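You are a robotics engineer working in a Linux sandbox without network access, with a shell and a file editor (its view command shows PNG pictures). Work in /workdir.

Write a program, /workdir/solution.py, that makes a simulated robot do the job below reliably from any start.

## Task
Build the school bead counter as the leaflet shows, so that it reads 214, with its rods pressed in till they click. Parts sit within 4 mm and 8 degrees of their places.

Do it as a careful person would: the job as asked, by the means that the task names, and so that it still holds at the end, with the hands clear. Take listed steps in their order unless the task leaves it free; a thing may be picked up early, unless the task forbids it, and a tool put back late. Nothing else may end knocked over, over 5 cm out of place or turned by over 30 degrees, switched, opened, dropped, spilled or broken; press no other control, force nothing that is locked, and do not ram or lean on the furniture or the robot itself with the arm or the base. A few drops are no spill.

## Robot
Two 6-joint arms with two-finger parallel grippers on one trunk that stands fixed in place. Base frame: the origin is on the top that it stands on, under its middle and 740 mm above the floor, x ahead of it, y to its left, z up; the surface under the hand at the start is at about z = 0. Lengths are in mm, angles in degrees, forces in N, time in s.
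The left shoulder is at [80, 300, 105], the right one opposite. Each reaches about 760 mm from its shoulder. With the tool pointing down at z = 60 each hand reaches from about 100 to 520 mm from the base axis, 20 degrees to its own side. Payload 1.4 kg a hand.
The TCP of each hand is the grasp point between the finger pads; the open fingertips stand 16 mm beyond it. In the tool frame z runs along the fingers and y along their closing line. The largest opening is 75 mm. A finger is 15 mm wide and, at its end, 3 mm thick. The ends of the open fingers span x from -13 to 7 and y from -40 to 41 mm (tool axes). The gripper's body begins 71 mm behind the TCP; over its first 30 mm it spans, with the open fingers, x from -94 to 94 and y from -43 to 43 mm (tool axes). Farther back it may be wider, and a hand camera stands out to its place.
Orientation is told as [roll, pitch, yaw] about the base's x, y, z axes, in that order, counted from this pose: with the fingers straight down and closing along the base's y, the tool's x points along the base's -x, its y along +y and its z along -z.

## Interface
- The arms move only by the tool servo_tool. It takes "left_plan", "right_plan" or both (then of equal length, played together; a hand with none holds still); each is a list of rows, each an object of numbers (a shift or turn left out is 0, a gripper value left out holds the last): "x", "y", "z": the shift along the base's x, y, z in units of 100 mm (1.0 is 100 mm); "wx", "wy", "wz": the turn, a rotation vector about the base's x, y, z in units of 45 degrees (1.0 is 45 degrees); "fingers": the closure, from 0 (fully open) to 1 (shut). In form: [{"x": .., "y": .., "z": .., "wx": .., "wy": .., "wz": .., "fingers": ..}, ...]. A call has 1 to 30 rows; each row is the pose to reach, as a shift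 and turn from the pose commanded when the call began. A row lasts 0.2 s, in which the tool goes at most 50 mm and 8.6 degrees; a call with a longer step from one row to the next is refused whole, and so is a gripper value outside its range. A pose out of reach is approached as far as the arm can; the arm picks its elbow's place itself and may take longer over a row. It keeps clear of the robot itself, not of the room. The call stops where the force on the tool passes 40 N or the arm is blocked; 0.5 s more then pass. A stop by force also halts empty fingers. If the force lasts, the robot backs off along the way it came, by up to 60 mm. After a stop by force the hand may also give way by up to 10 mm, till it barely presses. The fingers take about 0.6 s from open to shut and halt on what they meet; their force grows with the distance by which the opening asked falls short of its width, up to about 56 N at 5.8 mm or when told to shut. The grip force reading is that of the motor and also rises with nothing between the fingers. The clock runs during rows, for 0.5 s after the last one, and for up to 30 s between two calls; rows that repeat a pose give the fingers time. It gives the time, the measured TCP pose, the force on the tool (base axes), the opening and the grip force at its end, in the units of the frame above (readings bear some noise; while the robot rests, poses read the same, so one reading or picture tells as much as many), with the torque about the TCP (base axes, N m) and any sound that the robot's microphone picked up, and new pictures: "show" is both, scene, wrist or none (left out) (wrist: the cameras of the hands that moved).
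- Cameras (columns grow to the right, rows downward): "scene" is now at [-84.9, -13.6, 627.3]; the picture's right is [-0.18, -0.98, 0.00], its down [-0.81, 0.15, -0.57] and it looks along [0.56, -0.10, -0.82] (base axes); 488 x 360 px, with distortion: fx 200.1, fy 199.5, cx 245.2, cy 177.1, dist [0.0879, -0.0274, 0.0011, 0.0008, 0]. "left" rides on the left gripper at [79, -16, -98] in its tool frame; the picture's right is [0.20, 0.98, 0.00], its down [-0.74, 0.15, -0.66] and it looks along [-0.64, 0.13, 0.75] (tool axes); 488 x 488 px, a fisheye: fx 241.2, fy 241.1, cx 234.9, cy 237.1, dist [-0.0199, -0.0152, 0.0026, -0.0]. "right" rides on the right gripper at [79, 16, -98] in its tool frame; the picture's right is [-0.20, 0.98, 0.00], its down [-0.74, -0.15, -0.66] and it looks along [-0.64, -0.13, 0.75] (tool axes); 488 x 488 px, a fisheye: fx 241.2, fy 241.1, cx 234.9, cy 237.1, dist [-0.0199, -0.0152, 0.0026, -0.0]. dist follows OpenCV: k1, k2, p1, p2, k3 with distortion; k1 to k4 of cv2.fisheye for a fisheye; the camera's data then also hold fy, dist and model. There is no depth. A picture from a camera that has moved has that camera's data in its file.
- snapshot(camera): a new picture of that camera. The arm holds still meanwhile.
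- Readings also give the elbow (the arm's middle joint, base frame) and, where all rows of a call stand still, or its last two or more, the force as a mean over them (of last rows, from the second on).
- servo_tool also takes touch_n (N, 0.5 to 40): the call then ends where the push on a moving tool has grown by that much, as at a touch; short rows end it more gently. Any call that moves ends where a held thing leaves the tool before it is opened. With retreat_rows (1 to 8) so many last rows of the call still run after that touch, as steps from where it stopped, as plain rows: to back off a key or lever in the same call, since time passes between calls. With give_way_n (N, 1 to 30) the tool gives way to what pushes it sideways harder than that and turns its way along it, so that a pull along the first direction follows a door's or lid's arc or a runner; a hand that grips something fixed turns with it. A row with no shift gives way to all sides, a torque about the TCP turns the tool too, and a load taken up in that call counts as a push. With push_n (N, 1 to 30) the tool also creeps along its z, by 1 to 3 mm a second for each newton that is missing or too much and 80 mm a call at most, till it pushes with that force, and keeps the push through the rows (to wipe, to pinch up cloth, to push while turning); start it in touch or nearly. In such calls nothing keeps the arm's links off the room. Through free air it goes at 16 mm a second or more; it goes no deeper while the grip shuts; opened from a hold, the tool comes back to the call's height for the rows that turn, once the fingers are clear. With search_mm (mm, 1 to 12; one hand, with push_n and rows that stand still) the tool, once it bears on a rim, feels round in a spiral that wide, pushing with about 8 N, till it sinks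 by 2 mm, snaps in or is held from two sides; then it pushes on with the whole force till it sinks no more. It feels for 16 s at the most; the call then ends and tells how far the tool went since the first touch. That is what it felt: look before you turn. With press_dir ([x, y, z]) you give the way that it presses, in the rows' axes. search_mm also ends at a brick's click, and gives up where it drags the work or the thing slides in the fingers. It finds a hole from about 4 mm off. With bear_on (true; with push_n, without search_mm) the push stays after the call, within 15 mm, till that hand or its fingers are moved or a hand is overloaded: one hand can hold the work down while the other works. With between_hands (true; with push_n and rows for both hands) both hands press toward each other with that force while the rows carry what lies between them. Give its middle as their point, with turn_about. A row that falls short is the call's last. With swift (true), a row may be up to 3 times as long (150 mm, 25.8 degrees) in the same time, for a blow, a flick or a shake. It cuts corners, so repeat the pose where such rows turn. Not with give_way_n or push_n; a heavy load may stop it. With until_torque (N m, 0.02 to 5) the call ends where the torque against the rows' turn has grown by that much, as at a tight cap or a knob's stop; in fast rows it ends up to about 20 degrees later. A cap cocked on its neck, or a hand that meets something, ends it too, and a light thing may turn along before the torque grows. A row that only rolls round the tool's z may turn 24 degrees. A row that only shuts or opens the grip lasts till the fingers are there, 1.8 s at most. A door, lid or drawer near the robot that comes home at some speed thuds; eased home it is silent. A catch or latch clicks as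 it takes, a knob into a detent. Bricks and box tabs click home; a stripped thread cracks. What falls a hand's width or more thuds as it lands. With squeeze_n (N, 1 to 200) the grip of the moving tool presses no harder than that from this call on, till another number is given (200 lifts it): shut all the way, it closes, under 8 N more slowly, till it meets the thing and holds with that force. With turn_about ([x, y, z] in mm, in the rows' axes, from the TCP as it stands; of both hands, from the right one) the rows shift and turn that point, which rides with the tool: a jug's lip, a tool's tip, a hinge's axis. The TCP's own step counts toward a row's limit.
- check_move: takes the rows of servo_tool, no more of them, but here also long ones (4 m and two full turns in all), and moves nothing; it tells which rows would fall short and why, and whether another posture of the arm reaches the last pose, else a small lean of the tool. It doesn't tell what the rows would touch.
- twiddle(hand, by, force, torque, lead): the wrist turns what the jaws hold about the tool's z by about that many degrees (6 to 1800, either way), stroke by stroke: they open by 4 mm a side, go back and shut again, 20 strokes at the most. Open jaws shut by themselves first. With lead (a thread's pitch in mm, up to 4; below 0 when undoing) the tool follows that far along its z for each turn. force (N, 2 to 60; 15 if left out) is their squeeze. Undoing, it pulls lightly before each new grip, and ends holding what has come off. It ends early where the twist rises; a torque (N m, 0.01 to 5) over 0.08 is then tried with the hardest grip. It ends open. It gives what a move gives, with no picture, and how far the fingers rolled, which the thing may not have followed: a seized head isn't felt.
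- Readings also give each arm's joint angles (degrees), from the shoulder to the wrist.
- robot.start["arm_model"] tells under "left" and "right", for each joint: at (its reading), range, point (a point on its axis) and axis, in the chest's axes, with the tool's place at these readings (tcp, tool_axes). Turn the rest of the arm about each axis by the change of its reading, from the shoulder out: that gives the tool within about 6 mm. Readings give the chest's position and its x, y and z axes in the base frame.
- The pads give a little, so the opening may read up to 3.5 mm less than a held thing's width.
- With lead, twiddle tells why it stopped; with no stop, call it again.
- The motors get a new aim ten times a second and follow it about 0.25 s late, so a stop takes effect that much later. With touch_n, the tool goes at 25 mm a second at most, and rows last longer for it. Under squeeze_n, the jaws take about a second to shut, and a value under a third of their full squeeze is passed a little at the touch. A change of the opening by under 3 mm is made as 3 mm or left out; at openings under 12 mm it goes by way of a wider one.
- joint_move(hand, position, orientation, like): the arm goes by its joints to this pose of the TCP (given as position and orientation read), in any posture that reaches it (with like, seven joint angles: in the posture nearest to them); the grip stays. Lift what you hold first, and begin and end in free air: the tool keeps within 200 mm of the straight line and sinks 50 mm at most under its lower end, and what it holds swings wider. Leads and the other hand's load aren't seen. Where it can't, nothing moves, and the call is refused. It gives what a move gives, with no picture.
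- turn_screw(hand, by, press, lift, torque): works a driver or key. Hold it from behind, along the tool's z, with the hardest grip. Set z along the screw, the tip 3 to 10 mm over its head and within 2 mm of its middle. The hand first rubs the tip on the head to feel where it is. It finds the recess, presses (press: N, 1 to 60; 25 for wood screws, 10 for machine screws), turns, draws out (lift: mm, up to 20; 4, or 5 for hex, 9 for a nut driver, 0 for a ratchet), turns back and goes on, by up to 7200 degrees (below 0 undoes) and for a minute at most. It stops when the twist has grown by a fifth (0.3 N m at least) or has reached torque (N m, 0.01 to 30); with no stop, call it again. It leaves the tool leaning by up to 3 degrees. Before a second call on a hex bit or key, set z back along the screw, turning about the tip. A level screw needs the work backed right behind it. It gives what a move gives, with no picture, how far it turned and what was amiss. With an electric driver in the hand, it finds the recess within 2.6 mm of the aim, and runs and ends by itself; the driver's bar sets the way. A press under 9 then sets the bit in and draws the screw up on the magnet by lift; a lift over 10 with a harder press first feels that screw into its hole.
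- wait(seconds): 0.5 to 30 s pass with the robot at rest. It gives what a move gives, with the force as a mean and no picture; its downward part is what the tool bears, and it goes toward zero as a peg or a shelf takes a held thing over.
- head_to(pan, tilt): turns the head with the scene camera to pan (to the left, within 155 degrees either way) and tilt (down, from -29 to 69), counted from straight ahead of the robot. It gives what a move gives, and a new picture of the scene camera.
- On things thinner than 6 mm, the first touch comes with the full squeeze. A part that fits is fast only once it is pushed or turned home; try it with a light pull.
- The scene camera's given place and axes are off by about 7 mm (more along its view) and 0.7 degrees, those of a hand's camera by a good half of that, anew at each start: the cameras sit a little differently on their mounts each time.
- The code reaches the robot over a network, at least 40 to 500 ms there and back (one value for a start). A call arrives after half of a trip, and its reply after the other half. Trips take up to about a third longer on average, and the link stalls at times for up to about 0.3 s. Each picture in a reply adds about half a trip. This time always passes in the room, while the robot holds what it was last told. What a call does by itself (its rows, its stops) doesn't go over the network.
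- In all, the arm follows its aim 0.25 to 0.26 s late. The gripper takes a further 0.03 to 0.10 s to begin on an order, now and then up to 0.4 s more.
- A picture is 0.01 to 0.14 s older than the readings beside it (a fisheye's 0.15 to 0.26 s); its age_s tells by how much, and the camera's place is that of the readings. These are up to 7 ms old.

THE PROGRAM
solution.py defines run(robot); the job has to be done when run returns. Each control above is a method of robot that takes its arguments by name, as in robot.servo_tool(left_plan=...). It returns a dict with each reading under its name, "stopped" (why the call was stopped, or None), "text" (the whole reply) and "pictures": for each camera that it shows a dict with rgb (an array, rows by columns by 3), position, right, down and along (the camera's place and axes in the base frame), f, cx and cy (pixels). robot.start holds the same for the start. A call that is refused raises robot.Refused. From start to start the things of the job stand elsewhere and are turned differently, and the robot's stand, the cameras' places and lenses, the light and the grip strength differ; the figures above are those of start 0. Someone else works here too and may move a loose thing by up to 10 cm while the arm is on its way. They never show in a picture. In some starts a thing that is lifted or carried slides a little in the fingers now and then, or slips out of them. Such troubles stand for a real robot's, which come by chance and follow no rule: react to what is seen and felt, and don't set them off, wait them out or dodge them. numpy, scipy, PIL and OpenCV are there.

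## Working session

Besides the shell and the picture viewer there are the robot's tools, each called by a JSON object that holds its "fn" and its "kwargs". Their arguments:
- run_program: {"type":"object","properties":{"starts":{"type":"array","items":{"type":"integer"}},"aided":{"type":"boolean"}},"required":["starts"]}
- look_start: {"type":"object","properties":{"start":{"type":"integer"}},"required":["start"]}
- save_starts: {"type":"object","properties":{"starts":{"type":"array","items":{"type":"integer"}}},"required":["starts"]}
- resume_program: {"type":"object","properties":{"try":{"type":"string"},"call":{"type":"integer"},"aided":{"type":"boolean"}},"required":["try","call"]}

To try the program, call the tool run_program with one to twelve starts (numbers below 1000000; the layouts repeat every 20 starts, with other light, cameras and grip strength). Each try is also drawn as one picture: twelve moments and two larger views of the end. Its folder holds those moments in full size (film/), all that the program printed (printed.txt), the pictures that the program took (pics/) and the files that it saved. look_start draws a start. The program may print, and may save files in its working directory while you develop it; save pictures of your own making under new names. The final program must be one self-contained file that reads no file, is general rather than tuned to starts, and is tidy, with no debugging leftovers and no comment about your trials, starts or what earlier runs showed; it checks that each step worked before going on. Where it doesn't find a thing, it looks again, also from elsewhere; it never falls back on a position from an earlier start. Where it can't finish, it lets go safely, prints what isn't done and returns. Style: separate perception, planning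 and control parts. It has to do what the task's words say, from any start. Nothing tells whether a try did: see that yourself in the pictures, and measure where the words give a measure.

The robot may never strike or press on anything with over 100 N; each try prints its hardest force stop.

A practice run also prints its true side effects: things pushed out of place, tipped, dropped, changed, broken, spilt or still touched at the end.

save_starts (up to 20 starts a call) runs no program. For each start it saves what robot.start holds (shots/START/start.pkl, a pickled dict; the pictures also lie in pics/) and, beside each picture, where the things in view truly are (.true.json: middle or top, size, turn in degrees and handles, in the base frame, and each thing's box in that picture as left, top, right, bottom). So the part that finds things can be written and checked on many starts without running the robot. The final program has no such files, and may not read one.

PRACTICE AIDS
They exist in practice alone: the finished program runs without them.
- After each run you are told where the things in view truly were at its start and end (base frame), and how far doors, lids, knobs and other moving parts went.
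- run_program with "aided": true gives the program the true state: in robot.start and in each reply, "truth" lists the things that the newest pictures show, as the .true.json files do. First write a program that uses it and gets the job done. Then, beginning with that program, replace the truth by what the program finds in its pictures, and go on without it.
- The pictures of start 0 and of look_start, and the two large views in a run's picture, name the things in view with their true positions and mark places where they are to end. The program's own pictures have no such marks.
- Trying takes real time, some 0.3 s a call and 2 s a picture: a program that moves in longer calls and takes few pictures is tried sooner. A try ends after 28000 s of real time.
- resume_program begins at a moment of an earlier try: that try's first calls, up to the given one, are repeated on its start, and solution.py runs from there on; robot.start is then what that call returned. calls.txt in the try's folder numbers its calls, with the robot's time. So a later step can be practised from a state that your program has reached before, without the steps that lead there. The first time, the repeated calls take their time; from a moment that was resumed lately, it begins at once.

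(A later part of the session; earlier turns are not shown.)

```bash
cd /workdir; wc -l src/*.py; cat dev/mk.sh; cat src/10_geometry.py src/20_parts.py
```

```text
   331 src/10_geometry.py
   311 src/20_parts.py
   431 src/30_vision.py
   278 src/35_scene.py
   351 src/40_planning.py
   349 src/50_control.py
   135 src/60_task.py
  2186 total
#!/bin/bash
cd /workdir; if [ "$1" = final ]; then cat src/*.py > solution.py; else cat src/*.py dev/dbg.py > solution.py; fi; python3 -m py_compile solution.py; wc -l solution.py
"""Builds the school bead counter so that it reads 214.

The program has four parts:
  models      the arms' kinematics and errors, and the shapes of the parts;
  perception  finds the parts and fits their outlines, which also calibrates arms and cameras;
  planning    chooses grips and ways that are within reach and clear of other things;
  control     moves the hands and runs the leaflet's steps, checking each one.
Lengths are in mm, angles in degrees, forces in N; poses are 4 x 4 matrices.
"""
import functools
import itertools

import cv2
import numpy as np
from scipy import ndimage

# ======================================================================================
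# Geometry
# ======================================================================================

EX, EY, EZ = np.eye(3)
TOOL_DOWN = np.diag([-1.0, 1.0, -1.0])
WIDEST = 75.0


def unit(v):
    return v / (np.linalg.norm(v, axis=-1, keepdims=True) + 1e-12)


def wrap(angle):
    return (angle + 180.0) % 360.0 - 180.0


def rotation(turn):
    """The rotation matrix of a rotation vector in degrees."""
    return cv2.Rodrigues(np.radians(np.asarray(turn, float)))[0]


def turn_of(matrix):
    """The rotation vector, in degrees, of a rotation matrix."""
    skew = np.array([matrix[2, 1] - matrix[1, 2], matrix[0, 2] - matrix[2, 0], matrix[1, 0] - matrix[0, 1]])
    return unit(skew) * np.degrees(np.arctan2(np.linalg.norm(skew), np.trace(matrix[:3, :3]) - 1))


def turn_between(a, b):
    """The shortest rotation vector that takes direction a to direction b."""
    axis = np.cross(a, b)
    return unit(axis) * np.degrees(np.arctan2(np.linalg.norm(axis), np.dot(a, b)))


def frame(position=(0, 0, 0), axes=np.eye(3)):
    pose = np.eye(4)
    pose[:3, :3], pose[:3, 3] = axes, position
    return pose


def flat_frame(position, heading=0.0):
    return frame(position, rotation(EZ * heading))


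def inverse(pose):
    return frame(-pose[:3, :3].T @ pose[:3, 3], pose[:3, :3].T)


def apply(pose, points):
    return np.asarray(points, float) @ pose[:3, :3].T + pose[:3, 3]


def shifted(pose, shift):
    return frame(pose[:3, 3] + shift, pose[:3, :3])


def between(a, b, share):
    """The pose a share of the straight way from pose a to pose b."""
    turn = turn_of(b[:3, :3] @ a[:3, :3].T)
    return frame(a[:3, 3] + share * (b[:3, 3] - a[:3, 3]), rotation(share * turn) @ a[:3, :3])


def gap_between(a, b):
    """The distance and the angle from pose a to pose b."""
    return np.linalg.norm(b[:3, 3] - a[:3, 3]), np.linalg.norm(turn_of(b[:3, :3] @ a[:3, :3].T))


def bearing(v):
    return np.degrees(np.arctan2(v[1], v[0]))


def direction(heading):
    return rotation(EZ * heading) @ EX


def attitude(heading, lean):
    """Tool axes with a level closing line and the fingers leaning from straight down toward heading."""
    return rotation(EZ * heading) @ rotation(-EY * lean) @ TOOL_DOWN


def ring(radius, z, count):
    angles = np.linspace(0, 2 * np.pi, count, endpoint=False)
    return np.c_[radius * np.cos(angles), radius * np.sin(angles), np.full(count, float(z))]


def motions(twists, point):
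    """How a point moves with each of the twists: 3 x n."""
    return twists[:3] + np.cross(twists[3:].T, point).T


def shift_twists(axes):
    """The twists (6 x n, about the base frame's origin) of 1 mm along each of the axes (n x 3)."""
    return np.vstack([axes.T, np.zeros_like(axes.T)])


def turn_twists(axes, points):
    """The twists of one degree about each of the axes through the points."""
    return np.radians(np.vstack([np.cross(points, axes).T, axes.T]))


# ======================================================================================
# Models: what is believed about arms, cameras and parts
# ======================================================================================

class Belief:
    """One Gaussian over all errors of arms and cameras and all poses of parts."""

    def __init__(self):
        self.mean = np.zeros(0)
        self.cov = np.zeros((0, 0))

    def add(self, sigma):
        block = np.arange(len(sigma)) + len(self.mean)
        self.mean = np.pad(self.mean, (0, len(sigma)))
        self.cov = np.pad(self.cov, (0, len(sigma)))
        self.loosen(block, sigma)
        return block

    def fade(self, block, keep, sigma):
        """Keeps only a share of what is known about a block and makes up the rest with sigma."""
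        self.mean[block] *= keep
        self.cov[block, :] *= keep
        self.cov[:, block] *= keep
        self.loosen(block, np.sqrt(1 - keep ** 2) * np.asarray(sigma))

    def loosen(self, block, sigma, ways=None):
        """Adds doubt of sigma along each entry of a block, or else along each column of ways."""
        modes = (np.eye(len(block)) if ways is None else ways) * sigma
        self.cov[np.ix_(block, block)] += modes @ modes.T

    def freeze(self, block):
        """Takes the present values of a block as exact."""
        self.correct(self.save(), np.eye(len(self.mean))[block], np.zeros(len(block)), np.full(len(block), 1e6))

    def save(self):
        return self.mean.copy(), self.cov.copy()

    def restore(self, saved):
        self.mean, self.cov = saved[0].copy(), saved[1].copy()

    def correct(self, prior, jacobian, miss, weight):
        """One iteration of a Kalman update of the saved prior; miss is measured less predicted."""
        mean, cov = prior
        used = np.flatnonzero(np.abs(jacobian).sum(0))
        jacobian = jacobian[:, used]
        information = jacobian.T @ (jacobian * weight[:, None])
        pull = jacobian.T @ (weight * (miss + jacobian @ (self.mean - mean)[used]))
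        gain = cov[:, used] @ np.linalg.inv(np.eye(len(used)) + information @ cov[np.ix_(used, used)])
        self.mean = mean + gain @ pull
        cov = cov - gain @ information @ cov[used, :]
        self.cov = (cov + cov.T) / 2


class Kinematics:
    """Closed-form kinematics of one arm: a turning foot, three pitch joints, a side joint and a roll."""
    SHOULDER = np.array([20.0, 0.0, 105.0])
    UPPER_ARM = np.array([0.0, 0.0, 264.0])
    FOREARM = np.array([-60.0, 0.0, 245.0])
    WRIST = np.array([0.0, 0.0, 74.0])
    HAND = np.array([-44.0, 0.0, -165.5])
    LOW = np.array([-145.0, -88.0, 28.0, -88.0, -88.0, -118.0])
    HIGH = np.array([145.0, 118.0, 175.0, 88.0, 88.0, 118.0])

    def __init__(self, foot):
        self.foot = np.array([foot[0], foot[1], 0.0])

    def chain(self, joints):
        """The tool's pose, and a point on and the direction of each joint's axis."""
        yaw = rotation(EZ * joints[0])
        upper, fore, wrist = (yaw @ rotation(EY * pitch) for pitch in np.cumsum(joints[1:4]))
        shoulder = self.foot + yaw @ self.SHOULDER
        elbow = shoulder + upper @ self.UPPER_ARM
        knuckle = elbow + fore @ self.FOREARM
        centre = knuckle + wrist @ self.WRIST
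        side = wrist @ TOOL_DOWN @ rotation(EX * joints[4])
        roll = side @ rotation(EZ * joints[5])
        points = np.array([self.foot, shoulder, elbow, knuckle, centre, centre])
        axes = np.array([EZ, yaw[:, 1], yaw[:, 1], yaw[:, 1], side[:, 0], side[:, 2]])
        return frame(centre + roll @ self.HAND, roll @ TOOL_DOWN), points, axes

    def joints(self, pose):
        """Joint angles for a pose; beyond the arm's reach the elbow comes out straight."""
        roll = pose[:3, :3] @ TOOL_DOWN
        centre = pose[:3, 3] - roll @ self.HAND - self.foot
        yaw = bearing(centre)
        local = rotation(-EZ * yaw) @ roll
        pitch = np.degrees(np.arctan2(local[0, 2], local[2, 2]))
        span = rotation(-EZ * yaw) @ centre + rotation(EY * pitch) @ self.WRIST - self.SHOULDER
        upper, fore, reach = (np.linalg.norm(v) for v in (self.UPPER_ARM, self.FOREARM, span))
        bend = np.arccos(np.clip((reach ** 2 - upper ** 2 - fore ** 2) / (2 * upper * fore), -1, 1))
        lead = np.arctan2(fore * np.sin(bend), upper + fore * np.cos(bend))
        shoulder = np.degrees(np.arctan2(span[0], span[2]) - lead)
        elbow = np.degrees(bend - np.arctan2(self.FOREARM[0], self.FOREARM[2]))
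        return np.array([yaw, shoulder, elbow, wrap(pitch + 180 - shoulder - elbow),
                         np.degrees(np.arcsin(np.clip(-local[1, 2], -1, 1))), bearing(local[1, 1::-1])])

    def margin(self, joints):
        """Degrees left to the nearest joint limit."""
        return min((joints - self.LOW).min(), (self.HIGH - joints).min())


class Arm:
    """Where a hand truly is, given its readings: joint offsets, sag, play and a constant shift."""
    OFFSET_SIGMA = np.array([0.8, 1.2, 1.2, 3.0, 3.0, 2.5])
    SLACK_SIGMA = np.array([0.07, 0.07, 0.1, 0.15, 0.15, 0.15])
    SAG = np.array([0.1, 0.1, 0.3])
    SAG_SIGMA = np.array([0.08, 0.12, 0.3])
    LINK_WEIGHTS = np.array([14.0, 10.0, 13.0])
    PLAY = 0.13

    def __init__(self, belief, side, foot, reading):
        self.belief, self.side = belief, side
        self.kinematics = Kinematics(foot)
        self.foot = self.kinematics.foot
        self.offset = belief.add(self.OFFSET_SIGMA)
        self.slack = belief.add(self.SLACK_SIGMA)
        self.sag = belief.add(self.SAG_SIGMA)
        self.play = belief.add([0.08])
        self.shift = belief.add([12.0, 12.0, 8.0])
        self.reading = reading
        self.opening = WIDEST
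        self.load = None
        self.swing = 0.0
        self._joints = self.kinematics.joints(reading)

    def moved_to(self, reading):
        """Takes a new reading; what was known of the passing errors fades with the way gone."""
        joints = self.kinematics.joints(reading)
        travel = joints - self._joints
        self.swing = np.clip(self.swing + travel[0] / self.PLAY, -1, 1)
        self.belief.fade(self.slack, np.exp(-np.abs(travel).max() / 25), self.SLACK_SIGMA)
        self.reading, self._joints = reading, joints

    def _loads(self, joints):
        """Gravity's torque (N m) on the three pitch joints."""
        tool, points, axes = self.kinematics.chain(joints)
        out = np.cross(axes[1], EZ)
        reach = np.append(points[1:4] @ out, tool[:3, 3] @ out) / 1000
        middles = (reach[:-1] + reach[1:]) / 2
        return np.array([self.LINK_WEIGHTS[i:] @ (middles[i:] - reach[i]) for i in range(3)])

    def _joint_errors(self, joints):
        mean = self.belief.mean
        errors = mean[self.offset] + mean[self.slack]
        errors[0] -= (self.PLAY + mean[self.play][0]) * self.swing
        errors[1:4] += (self.SAG + mean[self.sag]) * self._loads(joints)
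        return errors

    def pose(self):
        joints = self._joints + self._joint_errors(self._joints)
        return shifted(self.kinematics.chain(joints)[0], self.belief.mean[self.shift])

    def twists(self):
        """How the true pose changes with each entry of the belief."""
        _, points, axes = self.kinematics.chain(self._joints + self._joint_errors(self._joints))
        turns = turn_twists(axes, points + self.belief.mean[self.shift])
        twists = np.zeros((6, len(self.belief.mean)))
        twists[:, self.offset] = twists[:, self.slack] = turns
        twists[:, self.sag] = turns[:, 1:4] * self._loads(self._joints)
        twists[:, self.play] = -turns[:, :1] * self.swing
        twists[:, self.shift] = shift_twists(np.eye(3))
        return twists

    def joints_for(self, pose):
        """The joint readings at which the hand truly has this pose."""
        joints = self.kinematics.joints(shifted(pose, -self.belief.mean[self.shift]))
        return joints - self._joint_errors(joints)

    def reading_for(self, pose):
        return self.kinematics.chain(self.joints_for(pose))[0]

    def margin(self, pose):
        """Degrees left to the nearest joint limit at this true pose."""
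        joints = self.kinematics.joints(shifted(pose, -self.belief.mean[self.shift]))
        return self.kinematics.margin(joints - self.belief.mean[self.offset])


class Body:
    """A rigid thing whose pose, in its parent's frame or else the base frame, is part of the belief."""

    def __init__(self, belief, pose=np.eye(4), sigma=np.zeros(6), parent=None):
        self.belief = belief
        self.block = belief.add(np.zeros(6))
        self.origin, self.parent, self.pivot = pose, parent, np.zeros(3)
        self.loosen(sigma)

    def place(self, pose, sigma, parent=None, pivot=(0, 0, 0)):
        """Starts anew from this pose in the parent's frame."""
        self.origin, self.parent, self.pivot = pose, parent, np.asarray(pivot, float)
        self.belief.fade(self.block, 0.0, np.zeros(6))
        self.loosen(sigma)

    def loosen(self, sigma):
        """Adds doubt: three shifts along the body's axes, and three turns about them through its pivot."""
        axes = self.local_pose()[:3, :3].T
        turns = np.vstack([np.radians(np.cross(self.pivot @ axes, axes)).T, axes.T])
        self.belief.loosen(self.block, np.asarray(sigma, float), np.hstack([shift_twists(axes), turns]))

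    def local_pose(self):
        change = self.belief.mean[self.block]
        return frame(self.origin[:3, 3] + change[:3], rotation(change[3:]) @ self.origin[:3, :3])

    def pose(self):
        return self.local_pose() if self.parent is None else self.parent.pose() @ self.local_pose()

    def position(self):
        return self.pose()[:3, 3]

    def twists(self):
        if self.parent is None:
            axes, twists = np.eye(3), np.zeros((6, len(self.belief.mean)))
        else:
            axes, twists = self.parent.pose()[:3, :3].T, self.parent.twists()
        twists[:, self.block] = np.hstack([shift_twists(axes), turn_twists(axes, self.position())])
        return twists


SIDES = ((EX, EY), (-EX, EY), (EY, EX), (-EY, EX))


def straight_edge(start, end, outward, spacing, trim=2.0):
    """Outline samples along a straight edge: rows of point, tangent and outward direction."""
    start, end = np.asarray(start, float), np.asarray(end, float)
    along = unit(end - start)
    count = max(2, int(np.linalg.norm(end - start) / spacing))
    points = np.linspace(start + trim * along, end - trim * along, count)
    return np.stack(np.broadcast_arrays(points, along, np.asarray(outward, float)), axis=1)


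def round_edge(centre, radius, count):
    """Outline samples round a level circle."""
    outward = ring(1, 0, count)
    return np.stack([centre + radius * outward, np.cross(EZ, outward), outward], axis=1)


def silhouette(cloud, eye, angles, first=EZ):
    """Outline samples of a convex cloud of points, at these angles from the direction first."""
    sight = unit(cloud.mean(0) - eye)
    across = unit(np.cross(sight, first + 1e-6))
    outward = np.outer(np.cos(np.radians(angles)), np.cross(across, sight)) + np.outer(np.sin(np.radians(angles)), across)
    rays = (cloud - eye) / ((cloud - eye) @ sight)[:, None]
    return np.stack([cloud[np.argmax(rays @ outward.T, axis=0)], np.cross(sight, outward), outward], axis=1)


def side_angle(half, out, eye):
    """The angle (rad) under which the height of a box's side shows from eye; below 0 where it faces away."""
    sight = eye - half * (out + EZ)
    return 2 * half[2] * (sight @ out) / (sight @ sight)


def top_edges(half, eye, spacing):
    """Outline samples of a box's top, without the edges whose side is seen as a mere sliver."""
    return [straight_edge(half * (out + EZ - along), half * (out + EZ + along), out, spacing)
            for out, along in SIDES if not -0.003 < side_angle(half, out, eye) < 0.014]


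class Solid:
    """A box or cylinder at a fixed pose, for tests of clearance and of sight."""

    def __init__(self, pose, half, is_round=False):
        self.pose, self.half, self.is_round = pose, np.asarray(half, float), is_round
        self._inverse = inverse(pose)

    def distance(self, points):
        local = np.abs(apply(self._inverse, points))
        if self.is_round:
            beyond = np.stack([np.hypot(local[..., 0], local[..., 1]), local[..., 2]], -1) - self.half[1:]
        else:
            beyond = local - self.half
        return np.linalg.norm(np.maximum(beyond, 0), axis=-1) + np.minimum(beyond.max(-1), 0)

    def hides(self, eye, points, margin):
        """Which points lie behind or in this solid, widened sideways by margin, as seen from eye."""
        eye, points = apply(self._inverse, eye), apply(self._inverse, points)
        half, rays = self.half + margin * np.array([1, 1, 0.3]), points - eye + 1e-9
        near, far = (-half - eye) / rays, (half - eye) / rays
        enter, leave = np.minimum(near, far).max(-1), np.maximum(near, far).min(-1)
        if self.is_round:
            square = np.sum(rays[..., :2] ** 2, -1)
            nearest = -(rays[..., :2] @ eye[:2]) / square
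            chord = np.sqrt(np.maximum(nearest ** 2 + (half[0] ** 2 - eye[:2] @ eye[:2]) / square, 0))
            enter, leave = np.maximum(enter, nearest - chord), np.minimum(leave, nearest + chord)
        return (enter < leave) & (enter < 1) & (leave > 0)


class Part(Body):
    """A body with a shape: a box or an upright cylinder about its own origin.

    known tells that it has had a place, lost that this place is in doubt. swell is how far outside
    the shape its edges show in pictures, stray_merit what an edge counts that doesn't bound its
    colour, and spine is half the line along which it can be gripped.
    Fingers come at it with one of its OPENINGS. It is pushed PROBE deep toward its seat, and is in
    once it gets deeper than ENTERED.
    """
    name = "part"
    half = np.zeros(3)
    spine = np.zeros(3)
    is_round = False
    colour = None
    stray_merit = 0.0
    least_support = 0.5
    edge_sigma = 0.6
    SWELL_SIGMA = [0.3]

    def __init__(self, belief, parent=None):
        super().__init__(belief, parent=parent)
        self.swell = belief.add(self.SWELL_SIGMA)
        self.known, self.lost = False, True

    def loosen(self, sigma):
        super().loosen(np.multiply(sigma, [1, 1, 1, 1, 1, not self.is_round]))

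    def root(self):
        """The part that this one stands in or on, or else this part itself."""
        return self.parent.root() if isinstance(self.parent, Part) else self

    def outline(self, eye):
        """Samples of the edges that show from eye, in the part's own frame."""
        raise NotImplementedError

    def solids(self):
        return [Solid(self.pose(), self.half, self.is_round)]

    def covers(self, point, margin=0.0):
        """Whether the point lies under or over the part."""
        return bool(np.all(np.abs(apply(inverse(self.pose()), point))[:2] < self.half[:2] + margin))

    def heading(self):
        return bearing(self.pose()[:3, 0])

    def underside(self):
        return apply(self.pose(), -self.half[2] * EZ)


COLUMNS = (("red", 2), ("yellow", 1), ("green", 4))


class Base(Part):
    """The wooden base with its three holes, which are counted along its x.

    sense is positive once its labels have shown that x runs from the hundreds to the units.
    """
    name = "base"
    half = np.array([100.0, 40.0, 15.0])
    least_support = 0.68
    PITCH = 60.0
    HOLE_DEPTH = 20.0

    def __init__(self, belief):
        super().__init__(belief)
        self.rods = [None, None, None]
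        self.stacks = [[], [], []]
        self.sense = 0.0

    def mouth(self, hole):
        """The middle of a hole's mouth in the base's frame."""
        return np.array([(hole - 1) * self.PITCH, 0.0, self.half[2]])

    def hole_of(self, column):
        return column if self.sense > 0 else 2 - column

    def place_for(self, part, hole=1):
        """Where the middle of a further rod, bead or rail belongs, in the base's frame."""
        if isinstance(part, Bead):
            return self.mouth(hole) + (2 * len(self.stacks[hole]) + 1) * part.half[2] * EZ
        foot = self.mouth(hole) - self.HOLE_DEPTH * EZ
        return foot + (part.half[2] if isinstance(part, Rod) else 2 * Rod.half[2] + part.half[2] - part.SOCKET_DEPTH) * EZ

    def attach(self, part, hole):
        part.place(frame(self.place_for(part, hole)), part.SEATED_SIGMA, self, -part.half[2] * EZ)
        part.lost = False
        if isinstance(part, Bead):
            self.stacks[hole].append(part)
        elif isinstance(part, Rod):
            self.rods[hole] = part

    def detach(self, part):
        self.rods = [None if rod is part else rod for rod in self.rods]
        self.stacks = [[bead for bead in stack if bead is not part] for stack in self.stacks]

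    def outline(self, eye):
        holes = [round_edge(self.mouth(i) - 1.4 * EZ, 5.4, 12) for i in range(3) if self.rods[i] is None]
        return np.vstack(top_edges(self.half, eye, 5.0) + holes)


class Rod(Part):
    name = "rod"
    half = np.array([5.0, 5.0, 75.0])
    spine = 72 * EZ
    is_round = True
    least_support = 0.45
    OPENINGS, PROBE, ENTERED = (34,), 13.0, 4.0
    HELD_SIGMA = np.array([0.8, 0.3, 1.5, 0.5, 0.7, 0.0])
    SEATED_SIGMA = np.array([0.2, 0.2, 0.3, 0.7, 0.7, 0.0])
    _END = np.vstack([ring(4.3, 75.0, 36), ring(5.0, 74.3, 36)])

    def outline(self, eye):
        facing = unit(eye * [1, 1, 0])
        sine = min(0.9, self.half[0] / np.hypot(*eye[:2]))
        edges = []
        for sign in (1, -1):
            out = facing * sine + sign * np.cross(EZ, facing) * np.sqrt(1 - sine ** 2)
            edges.append(straight_edge(5 * out - 74 * EZ, 5 * out + 74 * EZ, out, 3.0))
            edges.append(silhouette(sign * self._END, eye, np.linspace(-45, 45, 7), sign * EZ))
        return np.vstack(edges)


class Bead(Part):
    half = np.array([17.0, 17.0, 6.5])
    is_round = True
    least_support = 0.45
    edge_sigma = 1.2
    OPENINGS, PROBE, ENTERED = (50, 44), 15.0, 7.5
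    HELD_SIGMA = np.array([1.2, 0.4, 1.5, 0.7, 2.0, 0.0])
    SEATED_SIGMA = np.array([0.8, 0.8, 0.5, 0.5, 0.5, 0.0])
    _HULL = np.vstack([ring(13.6 + 3.2 * np.cos(angle), sign * (3.3 + 3.2 * np.sin(angle)), 72)
                       for sign in (1, -1) for angle in np.linspace(0, np.pi / 2, 5)])

    def __init__(self, belief, colour):
        super().__init__(belief)
        self.colour, self.name = colour, colour + " bead"

    def outline(self, eye):
        return silhouette(self._HULL, eye, np.arange(0, 360, 7.5))


class Rail(Part):
    name = "rail"
    half = np.array([82.5, 13.0, 9.0])
    spine = 72 * EX
    colour = "blue"
    stray_merit = 0.7
    OPENINGS, PROBE, ENTERED = (50, 40, 34), 12.0, 6.0
    HELD_SIGMA = np.array([1.5, 0.4, 1.5, 0.7, 2.0, 0.7])
    SEATED_SIGMA = np.array([2.0, 2.0, 3.0, 1.5, 2.0, 1.0])
    ROUNDING = 0.4
    SOCKET_DEPTH = 10.0

    def outline(self, eye):
        """The edges of the top, and the lower edges of the sides that show broadly: at a slant these mirror the room."""
        edges, half = [], self.half - self.ROUNDING
        for out, along in SIDES:
            middle = half * (out + EZ)
            edges.append(straight_edge(middle - half * along, middle + half * along, out, 2.0 + 2.0 * along[0]))
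            if side_angle(half, out, eye) > 0.025:
                middle = half * (out - EZ)
                edges.append(straight_edge(middle - half * along, middle + half * along, out, 3.0 + 3.0 * along[0]))
        return np.vstack(edges)


class Tray(Part):
    """A white tray with a low rim."""
    colour = "white"
    least_support = 0.6
    FLOOR = 4.0

    def __init__(self, belief, name, length, width):
        super().__init__(belief)
        self.name, self.half = name, np.array([length, width, 13.0]) / 2

    def outline(self, eye):
        edges = []
        for out, along in SIDES:
            middle = self.half * (out + EZ)
            if (eye - middle) @ out < 0.2 * eye[2]:
                edges.append(straight_edge(middle - self.half * along, middle + self.half * along, out, 8.0, 14.0))
        return np.vstack(edges)

    def solids(self):
        return [Solid(self.pose() @ frame((self.half - 2.0) * out), self.half * (1 - np.abs(out)) + 2.0 * np.abs(out))
                for out in (EX, -EX, EY, -EY)]


class Holder(Part):
    """The block in the rod tray in which the rods stand."""
    name = "rod holder"
    half = np.array([75.0, 15.0, 13.0])
    least_support = 0.4
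    OFF_MIDDLE = 40.0
    PITCH = 55.0
    HOLE_DEPTH = 24.0

    def __init__(self, belief, tray):
        super().__init__(belief, tray)
        self.rods = [None, None, None]

    def mouth(self, hole):
        return np.array([(hole - 1) * self.PITCH, 0.0, self.half[2]])

    def attach(self, rod, hole):
        rod.place(frame(self.mouth(hole) + (rod.half[2] - self.HOLE_DEPTH) * EZ), [0.4, 0.4, 0.3, 0.8, 0.8, 0.0], self, -rod.half * EZ)
        self.rods[hole] = rod

    def detach(self, part):
        self.rods = [None if rod is part else rod for rod in self.rods]

    def outline(self, eye):
        return np.vstack(top_edges(self.half, eye, 5.0))


class Fingers(Part):
    """The two fingers of a hand, which show where its camera sits relative to them."""
    colour = "dark"
    FRONT = np.array([[5.0, 3.2, 16.0], [5.1, 7.9, -11.0], [5.2, 21.9, -45.0]])
    BACK = np.array([[-6.9, 0.1, 16.0], [-41.3, 1.9, -22.0]])
    SWELL_SIGMA = [0.05]

    def _both(self, points):
        return [(points + EY * self.parent.opening / 2) * [1, sign, 1] for sign in (1, -1)]

    def outline(self, eye):
        edges = []
        for front, back in zip(self._both(self.FRONT), self._both(self.BACK)):
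            out = EY * np.sign(front[0, 1])
            edges += [straight_edge(a, b, out, 2.0) for a, b in zip(front, front[1:])]
            edges.append(straight_edge(back[0], back[1], -out, 2.5, 4.0))
            edges.append(straight_edge(front[0] * [1, 0, 1] + back[0] * EY, front[0], EZ, 0.7, 0.6))
        return np.vstack(edges)

    def hulls(self):
        """Convex clouds of points that together cover the gripper, in the tool's frame."""
        levels = [np.array([[x, y, z] for x in (back, 5.5) for y in (0.0, thick)])
                  for z, back, thick in ((16.3, -7.3, 3.3), (-11.0, -32.0, 8.0), (-53.0, -72.0, 25.0), (-66.0, -88.0, 25.0))]
        pieces = [piece for a, b in zip(levels, levels[1:]) for piece in self._both(np.vstack([a, b]))]
        rack = np.array(list(itertools.product((-92.0, 7.0), (-42.0, 42.0), (-63.0, -92.0))))
        return pieces + [rack, np.array(list(itertools.product((-70.0, -15.0), (-30.0, 30.0), (-85.0, -170.0))))]
```

```bash
cd /workdir; cat src/40_planning.py
```

```text
# ======================================================================================
# Planning
# ======================================================================================

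CRUISE = 205.0
LEAST_MARGIN = 2.5


def spheres_along(start, end, radius, spacing):
    """Rows of x, y, z and radius."""
    count = int(np.ceil(np.linalg.norm(np.subtract(end, start)) / spacing)) + 1
    return np.c_[np.linspace(start, end, count), np.full(count, float(radius))]


def moved_spheres(pose, spheres):
    return np.c_[apply(pose, spheres[:, :3]), spheres[:, 3]]


@functools.lru_cache(maxsize=None)
def gripper_spheres(side, opening):
    """Spheres that cover the fingers, their rack, the motors and the camera, in the tool's frame."""
    spheres = []
    for z, radius in ((14.3, 1.7), (9, 2.2), (3, 2.8), (-4, 3.4), (-13, 4.5), (-25, 7), (-40, 10), (-55, 12.5)):
        back = -7 - 0.92 * (16 - z)
        for y in (opening / 2 + radius, -opening / 2 - radius):
            spheres.append(spheres_along([5 - radius, y, z], [back + radius, y, z], radius, 2 * radius + 2))
    spheres += [spheres_along([-81, y, -69], [-8, y, -69], 13, 20) for y in (-30, -10, 10, 30)]
    spheres.append(spheres_along([-44, 0, -115], [-44, 0, -170], 40, 30))
    spheres.append(spheres_along([10, 0, -120], [70, 0, -120], 15, 15))
    spheres.append([[-95, 0, -172, 44], [86, 18 if side == "right" else -18, -112, 30]])
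    return np.vstack(spheres)


def link_spheres(arm, pose):
    """Spheres that cover the upper arm, the forearm and the wrist."""
    points = arm.kinematics.chain(arm.kinematics.joints(pose))[1]
    return np.vstack([spheres_along(points[i], points[i + 1], radius, 35)[1:] for i, radius in ((1, 36), (2, 45), (3, 45))])


def part_spheres(part):
    """Spheres that about cover a part, in its own frame."""
    return spheres_along(-part.spine, part.spine, part.half[1], 2 * part.half[1])


def clearance(spheres, solids, enough=30.0):
    """The least gap between spheres and solids, but no more than enough."""
    centres, radii = spheres[:, :3], spheres[:, 3]
    low, high = (centres - radii[:, None]).min(0), (centres + radii[:, None]).max(0)
    for solid in solids:
        middle = solid.pose[:3, 3]
        if np.linalg.norm(np.clip(middle, low, high) - middle) < np.linalg.norm(solid.half) + enough:
            enough = min(enough, (solid.distance(centres) - radii).min())
    return enough


def hold_at(lean, point, tool_point):
    """The pose in the tool's frame of a level part that has its point at tool_point."""
    axes = attitude(0, lean).T
    return frame(tool_point - axes @ point, axes)


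def low_hold(lean, point, floor_gap):
    """The hold with the fingertips over this point of a part's underside, floor_gap above it."""
    x = np.clip(lean / 10 - 1, -4, 2)
    sink = max((corner - x) * np.sin(np.radians(lean)) for corner in (-7, 5))
    return hold_at(lean, point + (floor_gap + sink) * EZ, np.array([x, 0.0, 16.0]))


def ways_to_hold(part):
    """The holds that suit a part, each with its merit."""
    if isinstance(part, Rod):
        return [(hold_at(lean, (75 - depth) * EZ, -2 * EX), -0.5 * abs(lean - 12) - 0.2 * (depth - 30))
                for lean in (9, 13, 17, 21, 25) for depth in (30, 42)]
    if isinstance(part, Bead):
        return [(low_hold(lean, -6.5 * EZ, 2.5), -0.2 * abs(lean - 22))
                for lean in (-40, -25, -10, 5, 15, 20, 25, 30, 35, 40)]
    return [(low_hold(lean, np.array([x, 0.0, -9.0]), 5.0), -0.08 * abs(lean - 18) - 0.07 * abs(x))
            for lean in (-35, -28, -20, -12, 0, 12, 20, 28, 35) for x in (0, -25, 25, -50, 50)]


def symmetries(part):
    """The turns that leave a part as it is."""
    return [flat_frame(np.zeros(3), spin) for spin in range(0, 360, 15 if part.is_round else 180)]


class Seat:
    """Where a part is to go: at a pose in a body's frame it just touches, and from there it sinks by depth."""
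    tilts = (0,)

    def __init__(self, body, local, depth=0.0, hole=None):
        self.body, self.local, self.depth, self.hole = body, local, depth, hole

    def pose(self, gap=0.0):
        return self.body.pose() @ self.local @ frame(gap * EZ)

    def gap(self, part):
        return apply(inverse(self.pose()), part.position())[2]

    def rods(self):
        """The rods that a part touches on its way in."""
        return [self.body] if isinstance(self.body, Rod) else []


class RailSeat(Seat):
    """The rail's seat on the tops of the three rods, wherever these lean."""
    tilts = (0, -3, 3, -6, 6)

    def __init__(self, base):
        super().__init__(base, None, Rail.SOCKET_DEPTH, 1)

    def pose(self, gap=0.0):
        tops = np.array([apply(rod.pose(), Rod.half[2] * EZ) for rod in self.rods()])
        return flat_frame(tops.mean(0) + (Rail.half[2] + gap) * EZ, bearing(tops[2] - tops[0]))

    def rods(self):
        return self.body.rods


class Grip:
    """A way to pick a part up; it follows the part as more is learnt about its place."""
    depth = 0.0

    def __init__(self, arm, part, tool, opening, score):
        self.arm, self.part, self.tool, self.opening, self.score = arm, part, tool, opening, score

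    def pose(self, gap=0.0):
        return shifted(self.part.pose() @ self.tool, gap * EZ)


class Stance:
    """A way to bring a held part to a seat; it follows both the seat and the part's place in the fingers."""

    def __init__(self, arm, seat, turn, score):
        self.arm, self.part, self.seat, self.depth, self.turn, self.score = arm, arm.load, seat, seat.depth, turn, score

    def pose(self, gap=0.0):
        return self.seat.pose(gap) @ self.turn @ inverse(self.part.local_pose())

    def end(self):
        """The middle of the part's underside, in the tool's frame."""
        return apply(inverse(self.arm.pose()), self.part.underside())


class Planner:
    """Offers grips, stances, lookouts and routes; it shuns poses like those that failed or have been looked from."""
    POLE = Solid(frame([5.0, 0.0, 0.0]), [50.0, 50.0, 700.0], True)
    EYE = np.array([79.0, 0.0, -98.0])
    LEAST_GAP = -1.0

    def __init__(self, scene, arms):
        self.scene, self.arms = scene, arms
        self.feet = {arm: Solid(frame(arm.foot), [55.0, 55.0, 150.0], True) for arm in arms}
        self.fixtures = [self.POLE, *self.feet.values()]
        self.generator = np.random.default_rng(1)
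        self.failed_at, self.looked_from = [], []

    @staticmethod
    def _dislike(arm, pose, history):
        gaps = [gap_between(pose, other) for owner, other in history if owner is arm]
        return sum(8 * max(0.0, 1 - distance / 80 - angle / 40) for distance, angle in gaps)

    def _room(self, arm, pose, opening, solids):
        """How far the gripper keeps from the robot, and the links from the robot and the solids."""
        gripper = moved_spheres(pose, gripper_spheres(arm.side, opening))
        foreign = [solid for solid in self.fixtures if solid is not self.feet[arm]]
        return min(clearance(gripper, self.fixtures), clearance(link_spheres(arm, pose), foreign + solids))

    # ---- Grips and stances

    def _rate(self, arm, part, pose, rise, opening, solids):
        """How good a pose is for gripping or releasing a part at the foot of a way up; -inf where it won't do."""
        margin = arm.margin(pose)
        if margin >= LEAST_MARGIN:
            margin = min(margin, arm.margin(shifted(pose, rise * EZ)))
        if margin < LEAST_MARGIN:
            return -np.inf
        spheres = moved_spheres(pose, gripper_spheres(arm.side, opening))
        closing = [moved_spheres(pose, gripper_spheres(arm.side, width)) for width in np.arange(2 * part.half[1], opening, 6)]
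        swept = np.vstack([spheres + [0, 0, height, 0] for height in (0, 4, 10, 20, 35, 55, 80, 110)] + closing)
        gap = clearance(swept[swept[:, 2] < CRUISE], solids, 10.0)
        room = self._room(arm, pose, opening, solids) if gap >= self.LEAST_GAP else 0.0
        if room < 8:
            return -np.inf
        twist = np.abs(arm.kinematics.joints(pose)[4:]).sum()
        return min(margin, 9) + gap + 3 * min(gap - 3, 0) + room / 4 - twist / 18 - self._dislike(arm, pose, self.failed_at)

    def _turns(self, arm, part, hold, seat):
        """Yields the score and the turn of each way to bring a part, so held, to a seat."""
        solids, deepest, underside = self.scene.obstacles(part), seat.pose(-seat.depth), -part.half[2] * EZ
        for spin, tilt in itertools.product(symmetries(part), seat.tilts):
            turn = frame(underside, rotation(EX * tilt)) @ frame(-underside) @ spin
            score = self._rate(arm, part, deepest @ turn @ inverse(hold), seat.depth + 7, part.OPENINGS[-1], solids)
            if score > -np.inf:
                yield score - abs(tilt), turn

    def stances(self, arm, seat):
        """The ways to bring what an arm holds to the seat."""
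        return [Stance(arm, seat, turn, score) for score, turn in self._turns(arm, arm.load, arm.load.local_pose(), seat)]

    def grips(self, part, seats, at=None):
        """Yields the grips on a part (as it lies, or at another pose) that can bring it to one of the seats."""
        at, solids = part.pose() if at is None else at, self.scene.obstacles(part)
        rise = 38.0 if isinstance(part, Rod) else 20.0
        for arm, (hold, merit) in itertools.product(self.arms, ways_to_hold(part)):
            onward = [score for seat in seats for score, _ in self._turns(arm, part, hold, seat)]
            for turn in symmetries(part) if onward else []:
                tool = turn @ inverse(hold)
                score, opening = max((self._rate(arm, part, at @ tool, rise, opening, solids) + 0.6 * opening, opening)
                                     for opening in part.OPENINGS)
                if score > -np.inf:
                    yield Grip(arm, part, tool, opening, score + merit + max(onward) + 3.0 * (arm is self.arms[0]))

    def free_depth(self, stance, most):
        """How far, up to most, a stance can be followed down with the fingers open."""
        spheres = gripper_spheres(stance.arm.side, stance.part.OPENINGS[-1])
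        depth, solids = stance.depth, self.scene.obstacles()
        while depth + 5 <= most:
            pose = stance.pose(-depth - 5)
            if clearance(np.vstack([moved_spheres(pose, spheres), link_spheres(stance.arm, pose)]), solids) < 6:
                break
            depth += 5
        return depth

    # ---- Places to put a part down

    def resting_places(self, part):
        """Seats where a part can wait: free holes of the holder for a rod, else roomy spots on the table or in a tray."""
        scene = self.scene
        if isinstance(part, Rod):
            return [Seat(scene.holder, frame(scene.holder.mouth(hole) + Rod.half[2] * EZ), Holder.HOLE_DEPTH, hole)
                    for hole in range(3) if scene.holder.rods[hole] is None]
        solids, places = scene.obstacles(part) + self.fixtures, []
        for x, y, heading in itertools.product(range(120, 341, 20), range(-400, 301, 20), range(0, 1 if part.is_round else 180, 30)):
            pose = flat_frame([x, y, scene.floor([x, y, 0]) + part.half[2]], heading)
            room = clearance(moved_spheres(pose, part_spheres(part)), solids)
            if room > 10:
                places.append((np.hypot(x - 250, y / 2) - 4 * room, pose))
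        seats = []
        for _, pose in sorted(places, key=lambda place: place[0]):
            if all(np.dot(gap_between(pose, seat.local), [1, 1]) > 55 for seat in seats):
                seats.append(Seat(scene.table, pose))
        return seats

    def relay_places(self, part, seat):
        """A few resting places at which a part can be gripped anew so that it reaches the seat."""
        handy = (place for place in self.resting_places(part)[:15] if any(self.grips(part, [seat], place.pose(-place.depth))))
        return list(itertools.islice(handy, 4))

    # ---- Places to look from and to rest

    def lookouts(self, arm, target, facing=None):
        """Yields the score and the pose of views of a target, or of its side that faces a given way."""
        azimuth, solids = bearing(target - arm.foot), self.scene.obstacles()
        for turn, lean, back in itertools.product(range(-60, 61, 15), (20, 27, 34), (-40, 0, 50, 100, 160, 220)):
            position = target - back * direction(azimuth + turn)
            pose = frame([*position[:2], CRUISE + 10], attitude(azimuth + turn, lean))
            if arm.margin(pose) > 5 and self._room(arm, pose, WIDEST, solids) > 25:
                sight = apply(pose, self.EYE) - target
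                score = -abs(back - 50) / 30 if facing is None else 7000 * (sight @ facing) / (sight @ sight)
                yield score - abs(turn) / 25 - lean / 10 - self._dislike(arm, pose, self.failed_at + self.looked_from), pose

    @staticmethod
    def home(arm):
        azimuth = 40 * np.sign(arm.foot[1])
        return frame(arm.foot + 280 * direction(azimuth) + 230 * EZ, attitude(azimuth, 25))

    @staticmethod
    def search_points(near):
        """Points that cover the table, the nearest first."""
        points = [np.array([x, y, 0.0]) for x in (170, 330) for y in range(-520, 400, 170)]
        return sorted(points, key=lambda point: np.linalg.norm(point - near))

    # ---- Routes

    @staticmethod
    def column(arm, pose):
        """Poses from this one straight up to cruising height, leaning outward as far as the wrist needs."""
        axis = np.cross(direction(bearing(pose[:3, 3] - arm.foot)), EZ)
        poses, climb = [pose], CRUISE - pose[2, 3]
        for height in np.linspace(0, climb, int(np.ceil(climb / 18)) + 1)[1:] if climb > 0 else []:
            options = [frame(pose[:3, 3] + height * EZ, rotation(axis * lean) @ poses[-1][:3, :3]) for lean in range(8)]
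            margins = [min(arm.margin(option), LEAST_MARGIN) for option in options]
            if max(margins) < min(1.0, arm.margin(pose)):
                break
            poses.append(options[int(np.argmax(margins))])
        return poses

    @staticmethod
    def leg(arm, start, goal, steps=None):
        """Poses from start to goal along a line that is straight in the joints."""
        a, b = arm.kinematics.joints(start), arm.kinematics.joints(goal)
        steps = steps or int(np.ceil(np.abs(b - a).max() / 4)) + 1
        return [arm.kinematics.chain(joints)[0] for joints in np.linspace(a, b, steps + 1)]

    def trial_route(self, arm, pose, leeway):
        """Readings along a rough way to a pose and round it, both as the arm reads it and as it truly lies."""
        down = self.column(arm, pose)[::-1]
        route = self.leg(arm, self.column(arm, arm.pose())[-1], down[0], 8) + down[2:-1:2] + [pose]
        readings = [arm.reading_for(step) for step in route]
        return readings + [shifted(middle, leeway * way) for middle in (readings[-1], pose) for way in (EX, EY, -EX, -EY)]

    def _spheres(self, arm, pose):
        """Spheres round the gripper and its load, with the tool at this pose."""
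        spheres = moved_spheres(pose, gripper_spheres(arm.side, round(arm.opening)))
        if arm.load:
            spheres = np.vstack([spheres, moved_spheres(pose @ arm.load.local_pose(), part_spheres(arm.load))])
        return spheres

    def _vias(self, arm, start, goal):
        """Poses high over the table by way of which a route may go."""
        azimuths = sorted(bearing(pose[:3, 3] - arm.foot) for pose in (start, goal))
        farthest, vias = max(start[0, 3], goal[0, 3], 330.0) + 25, []
        for _ in range(150):
            azimuth, radius, z, lean = self.generator.uniform([azimuths[0] - 20, 150, CRUISE, 18],
                                                              [azimuths[1] + 20, 440, CRUISE + 45, 34])
            pose = frame(arm.foot + radius * direction(azimuth) + z * EZ, attitude(azimuth, lean))
            if pose[0, 3] < farthest and arm.margin(pose) > 5:
                vias.append(pose)
        return vias[:30]

    def cruise(self, arm, start, goal):
        """Legs of poses that lead from one high pose to another, or None."""
        other = next(other for other in self.arms if other is not arm)
        others = np.vstack([self._spheres(other, other.pose()), link_spheres(other, other.pose())])
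        solids = self.scene.obstacles() + [self.POLE, self.feet[other]]
        nodes = [start, goal] + self._vias(arm, start, goal)
        joints = [arm.kinematics.joints(pose) for pose in nodes]
        lowest = min(CRUISE, start[2, 3], goal[2, 3]) - 32

        def room(poses):
            hand = np.vstack([self._spheres(arm, pose) for pose in poses])
            spheres = np.vstack([hand] + [link_spheres(arm, pose) for pose in poses])
            large = spheres[spheres[:, 3] > 12]
            apart = np.linalg.norm(large[:, None, :3] - others[:, :3], axis=2) - large[:, 3:] - others[:, 3]
            return min(clearance(spheres, solids), clearance(hand, [self.feet[arm]]), apart.min() - 15,
                       min(pose[2, 3] for pose in poses) - lowest)

        def length(path):
            return sum(np.linalg.norm(joints[b] - joints[a]) + 15 for a, b in zip(path, path[1:]))

        leg_room = functools.lru_cache(maxsize=None)(lambda a, b: room(self.leg(arm, nodes[a], nodes[b])))
        paths = [(0, *vias, 1) for count in range(3) for vias in itertools.permutations(range(2, len(nodes)), count)]
        paths.sort(key=length)
        most = min(room([start]), room([goal]))
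        for wanted in (min(22.0, most - 3), min(12.0, most - 8), min(4.0, most - 12)):
            for path in paths:
                if all(leg_room(a, b) > wanted for a, b in zip(path, path[1:])):
                    return [self.leg(arm, nodes[a], nodes[b])[1:] for a, b in zip(path, path[1:])]
        return None
```

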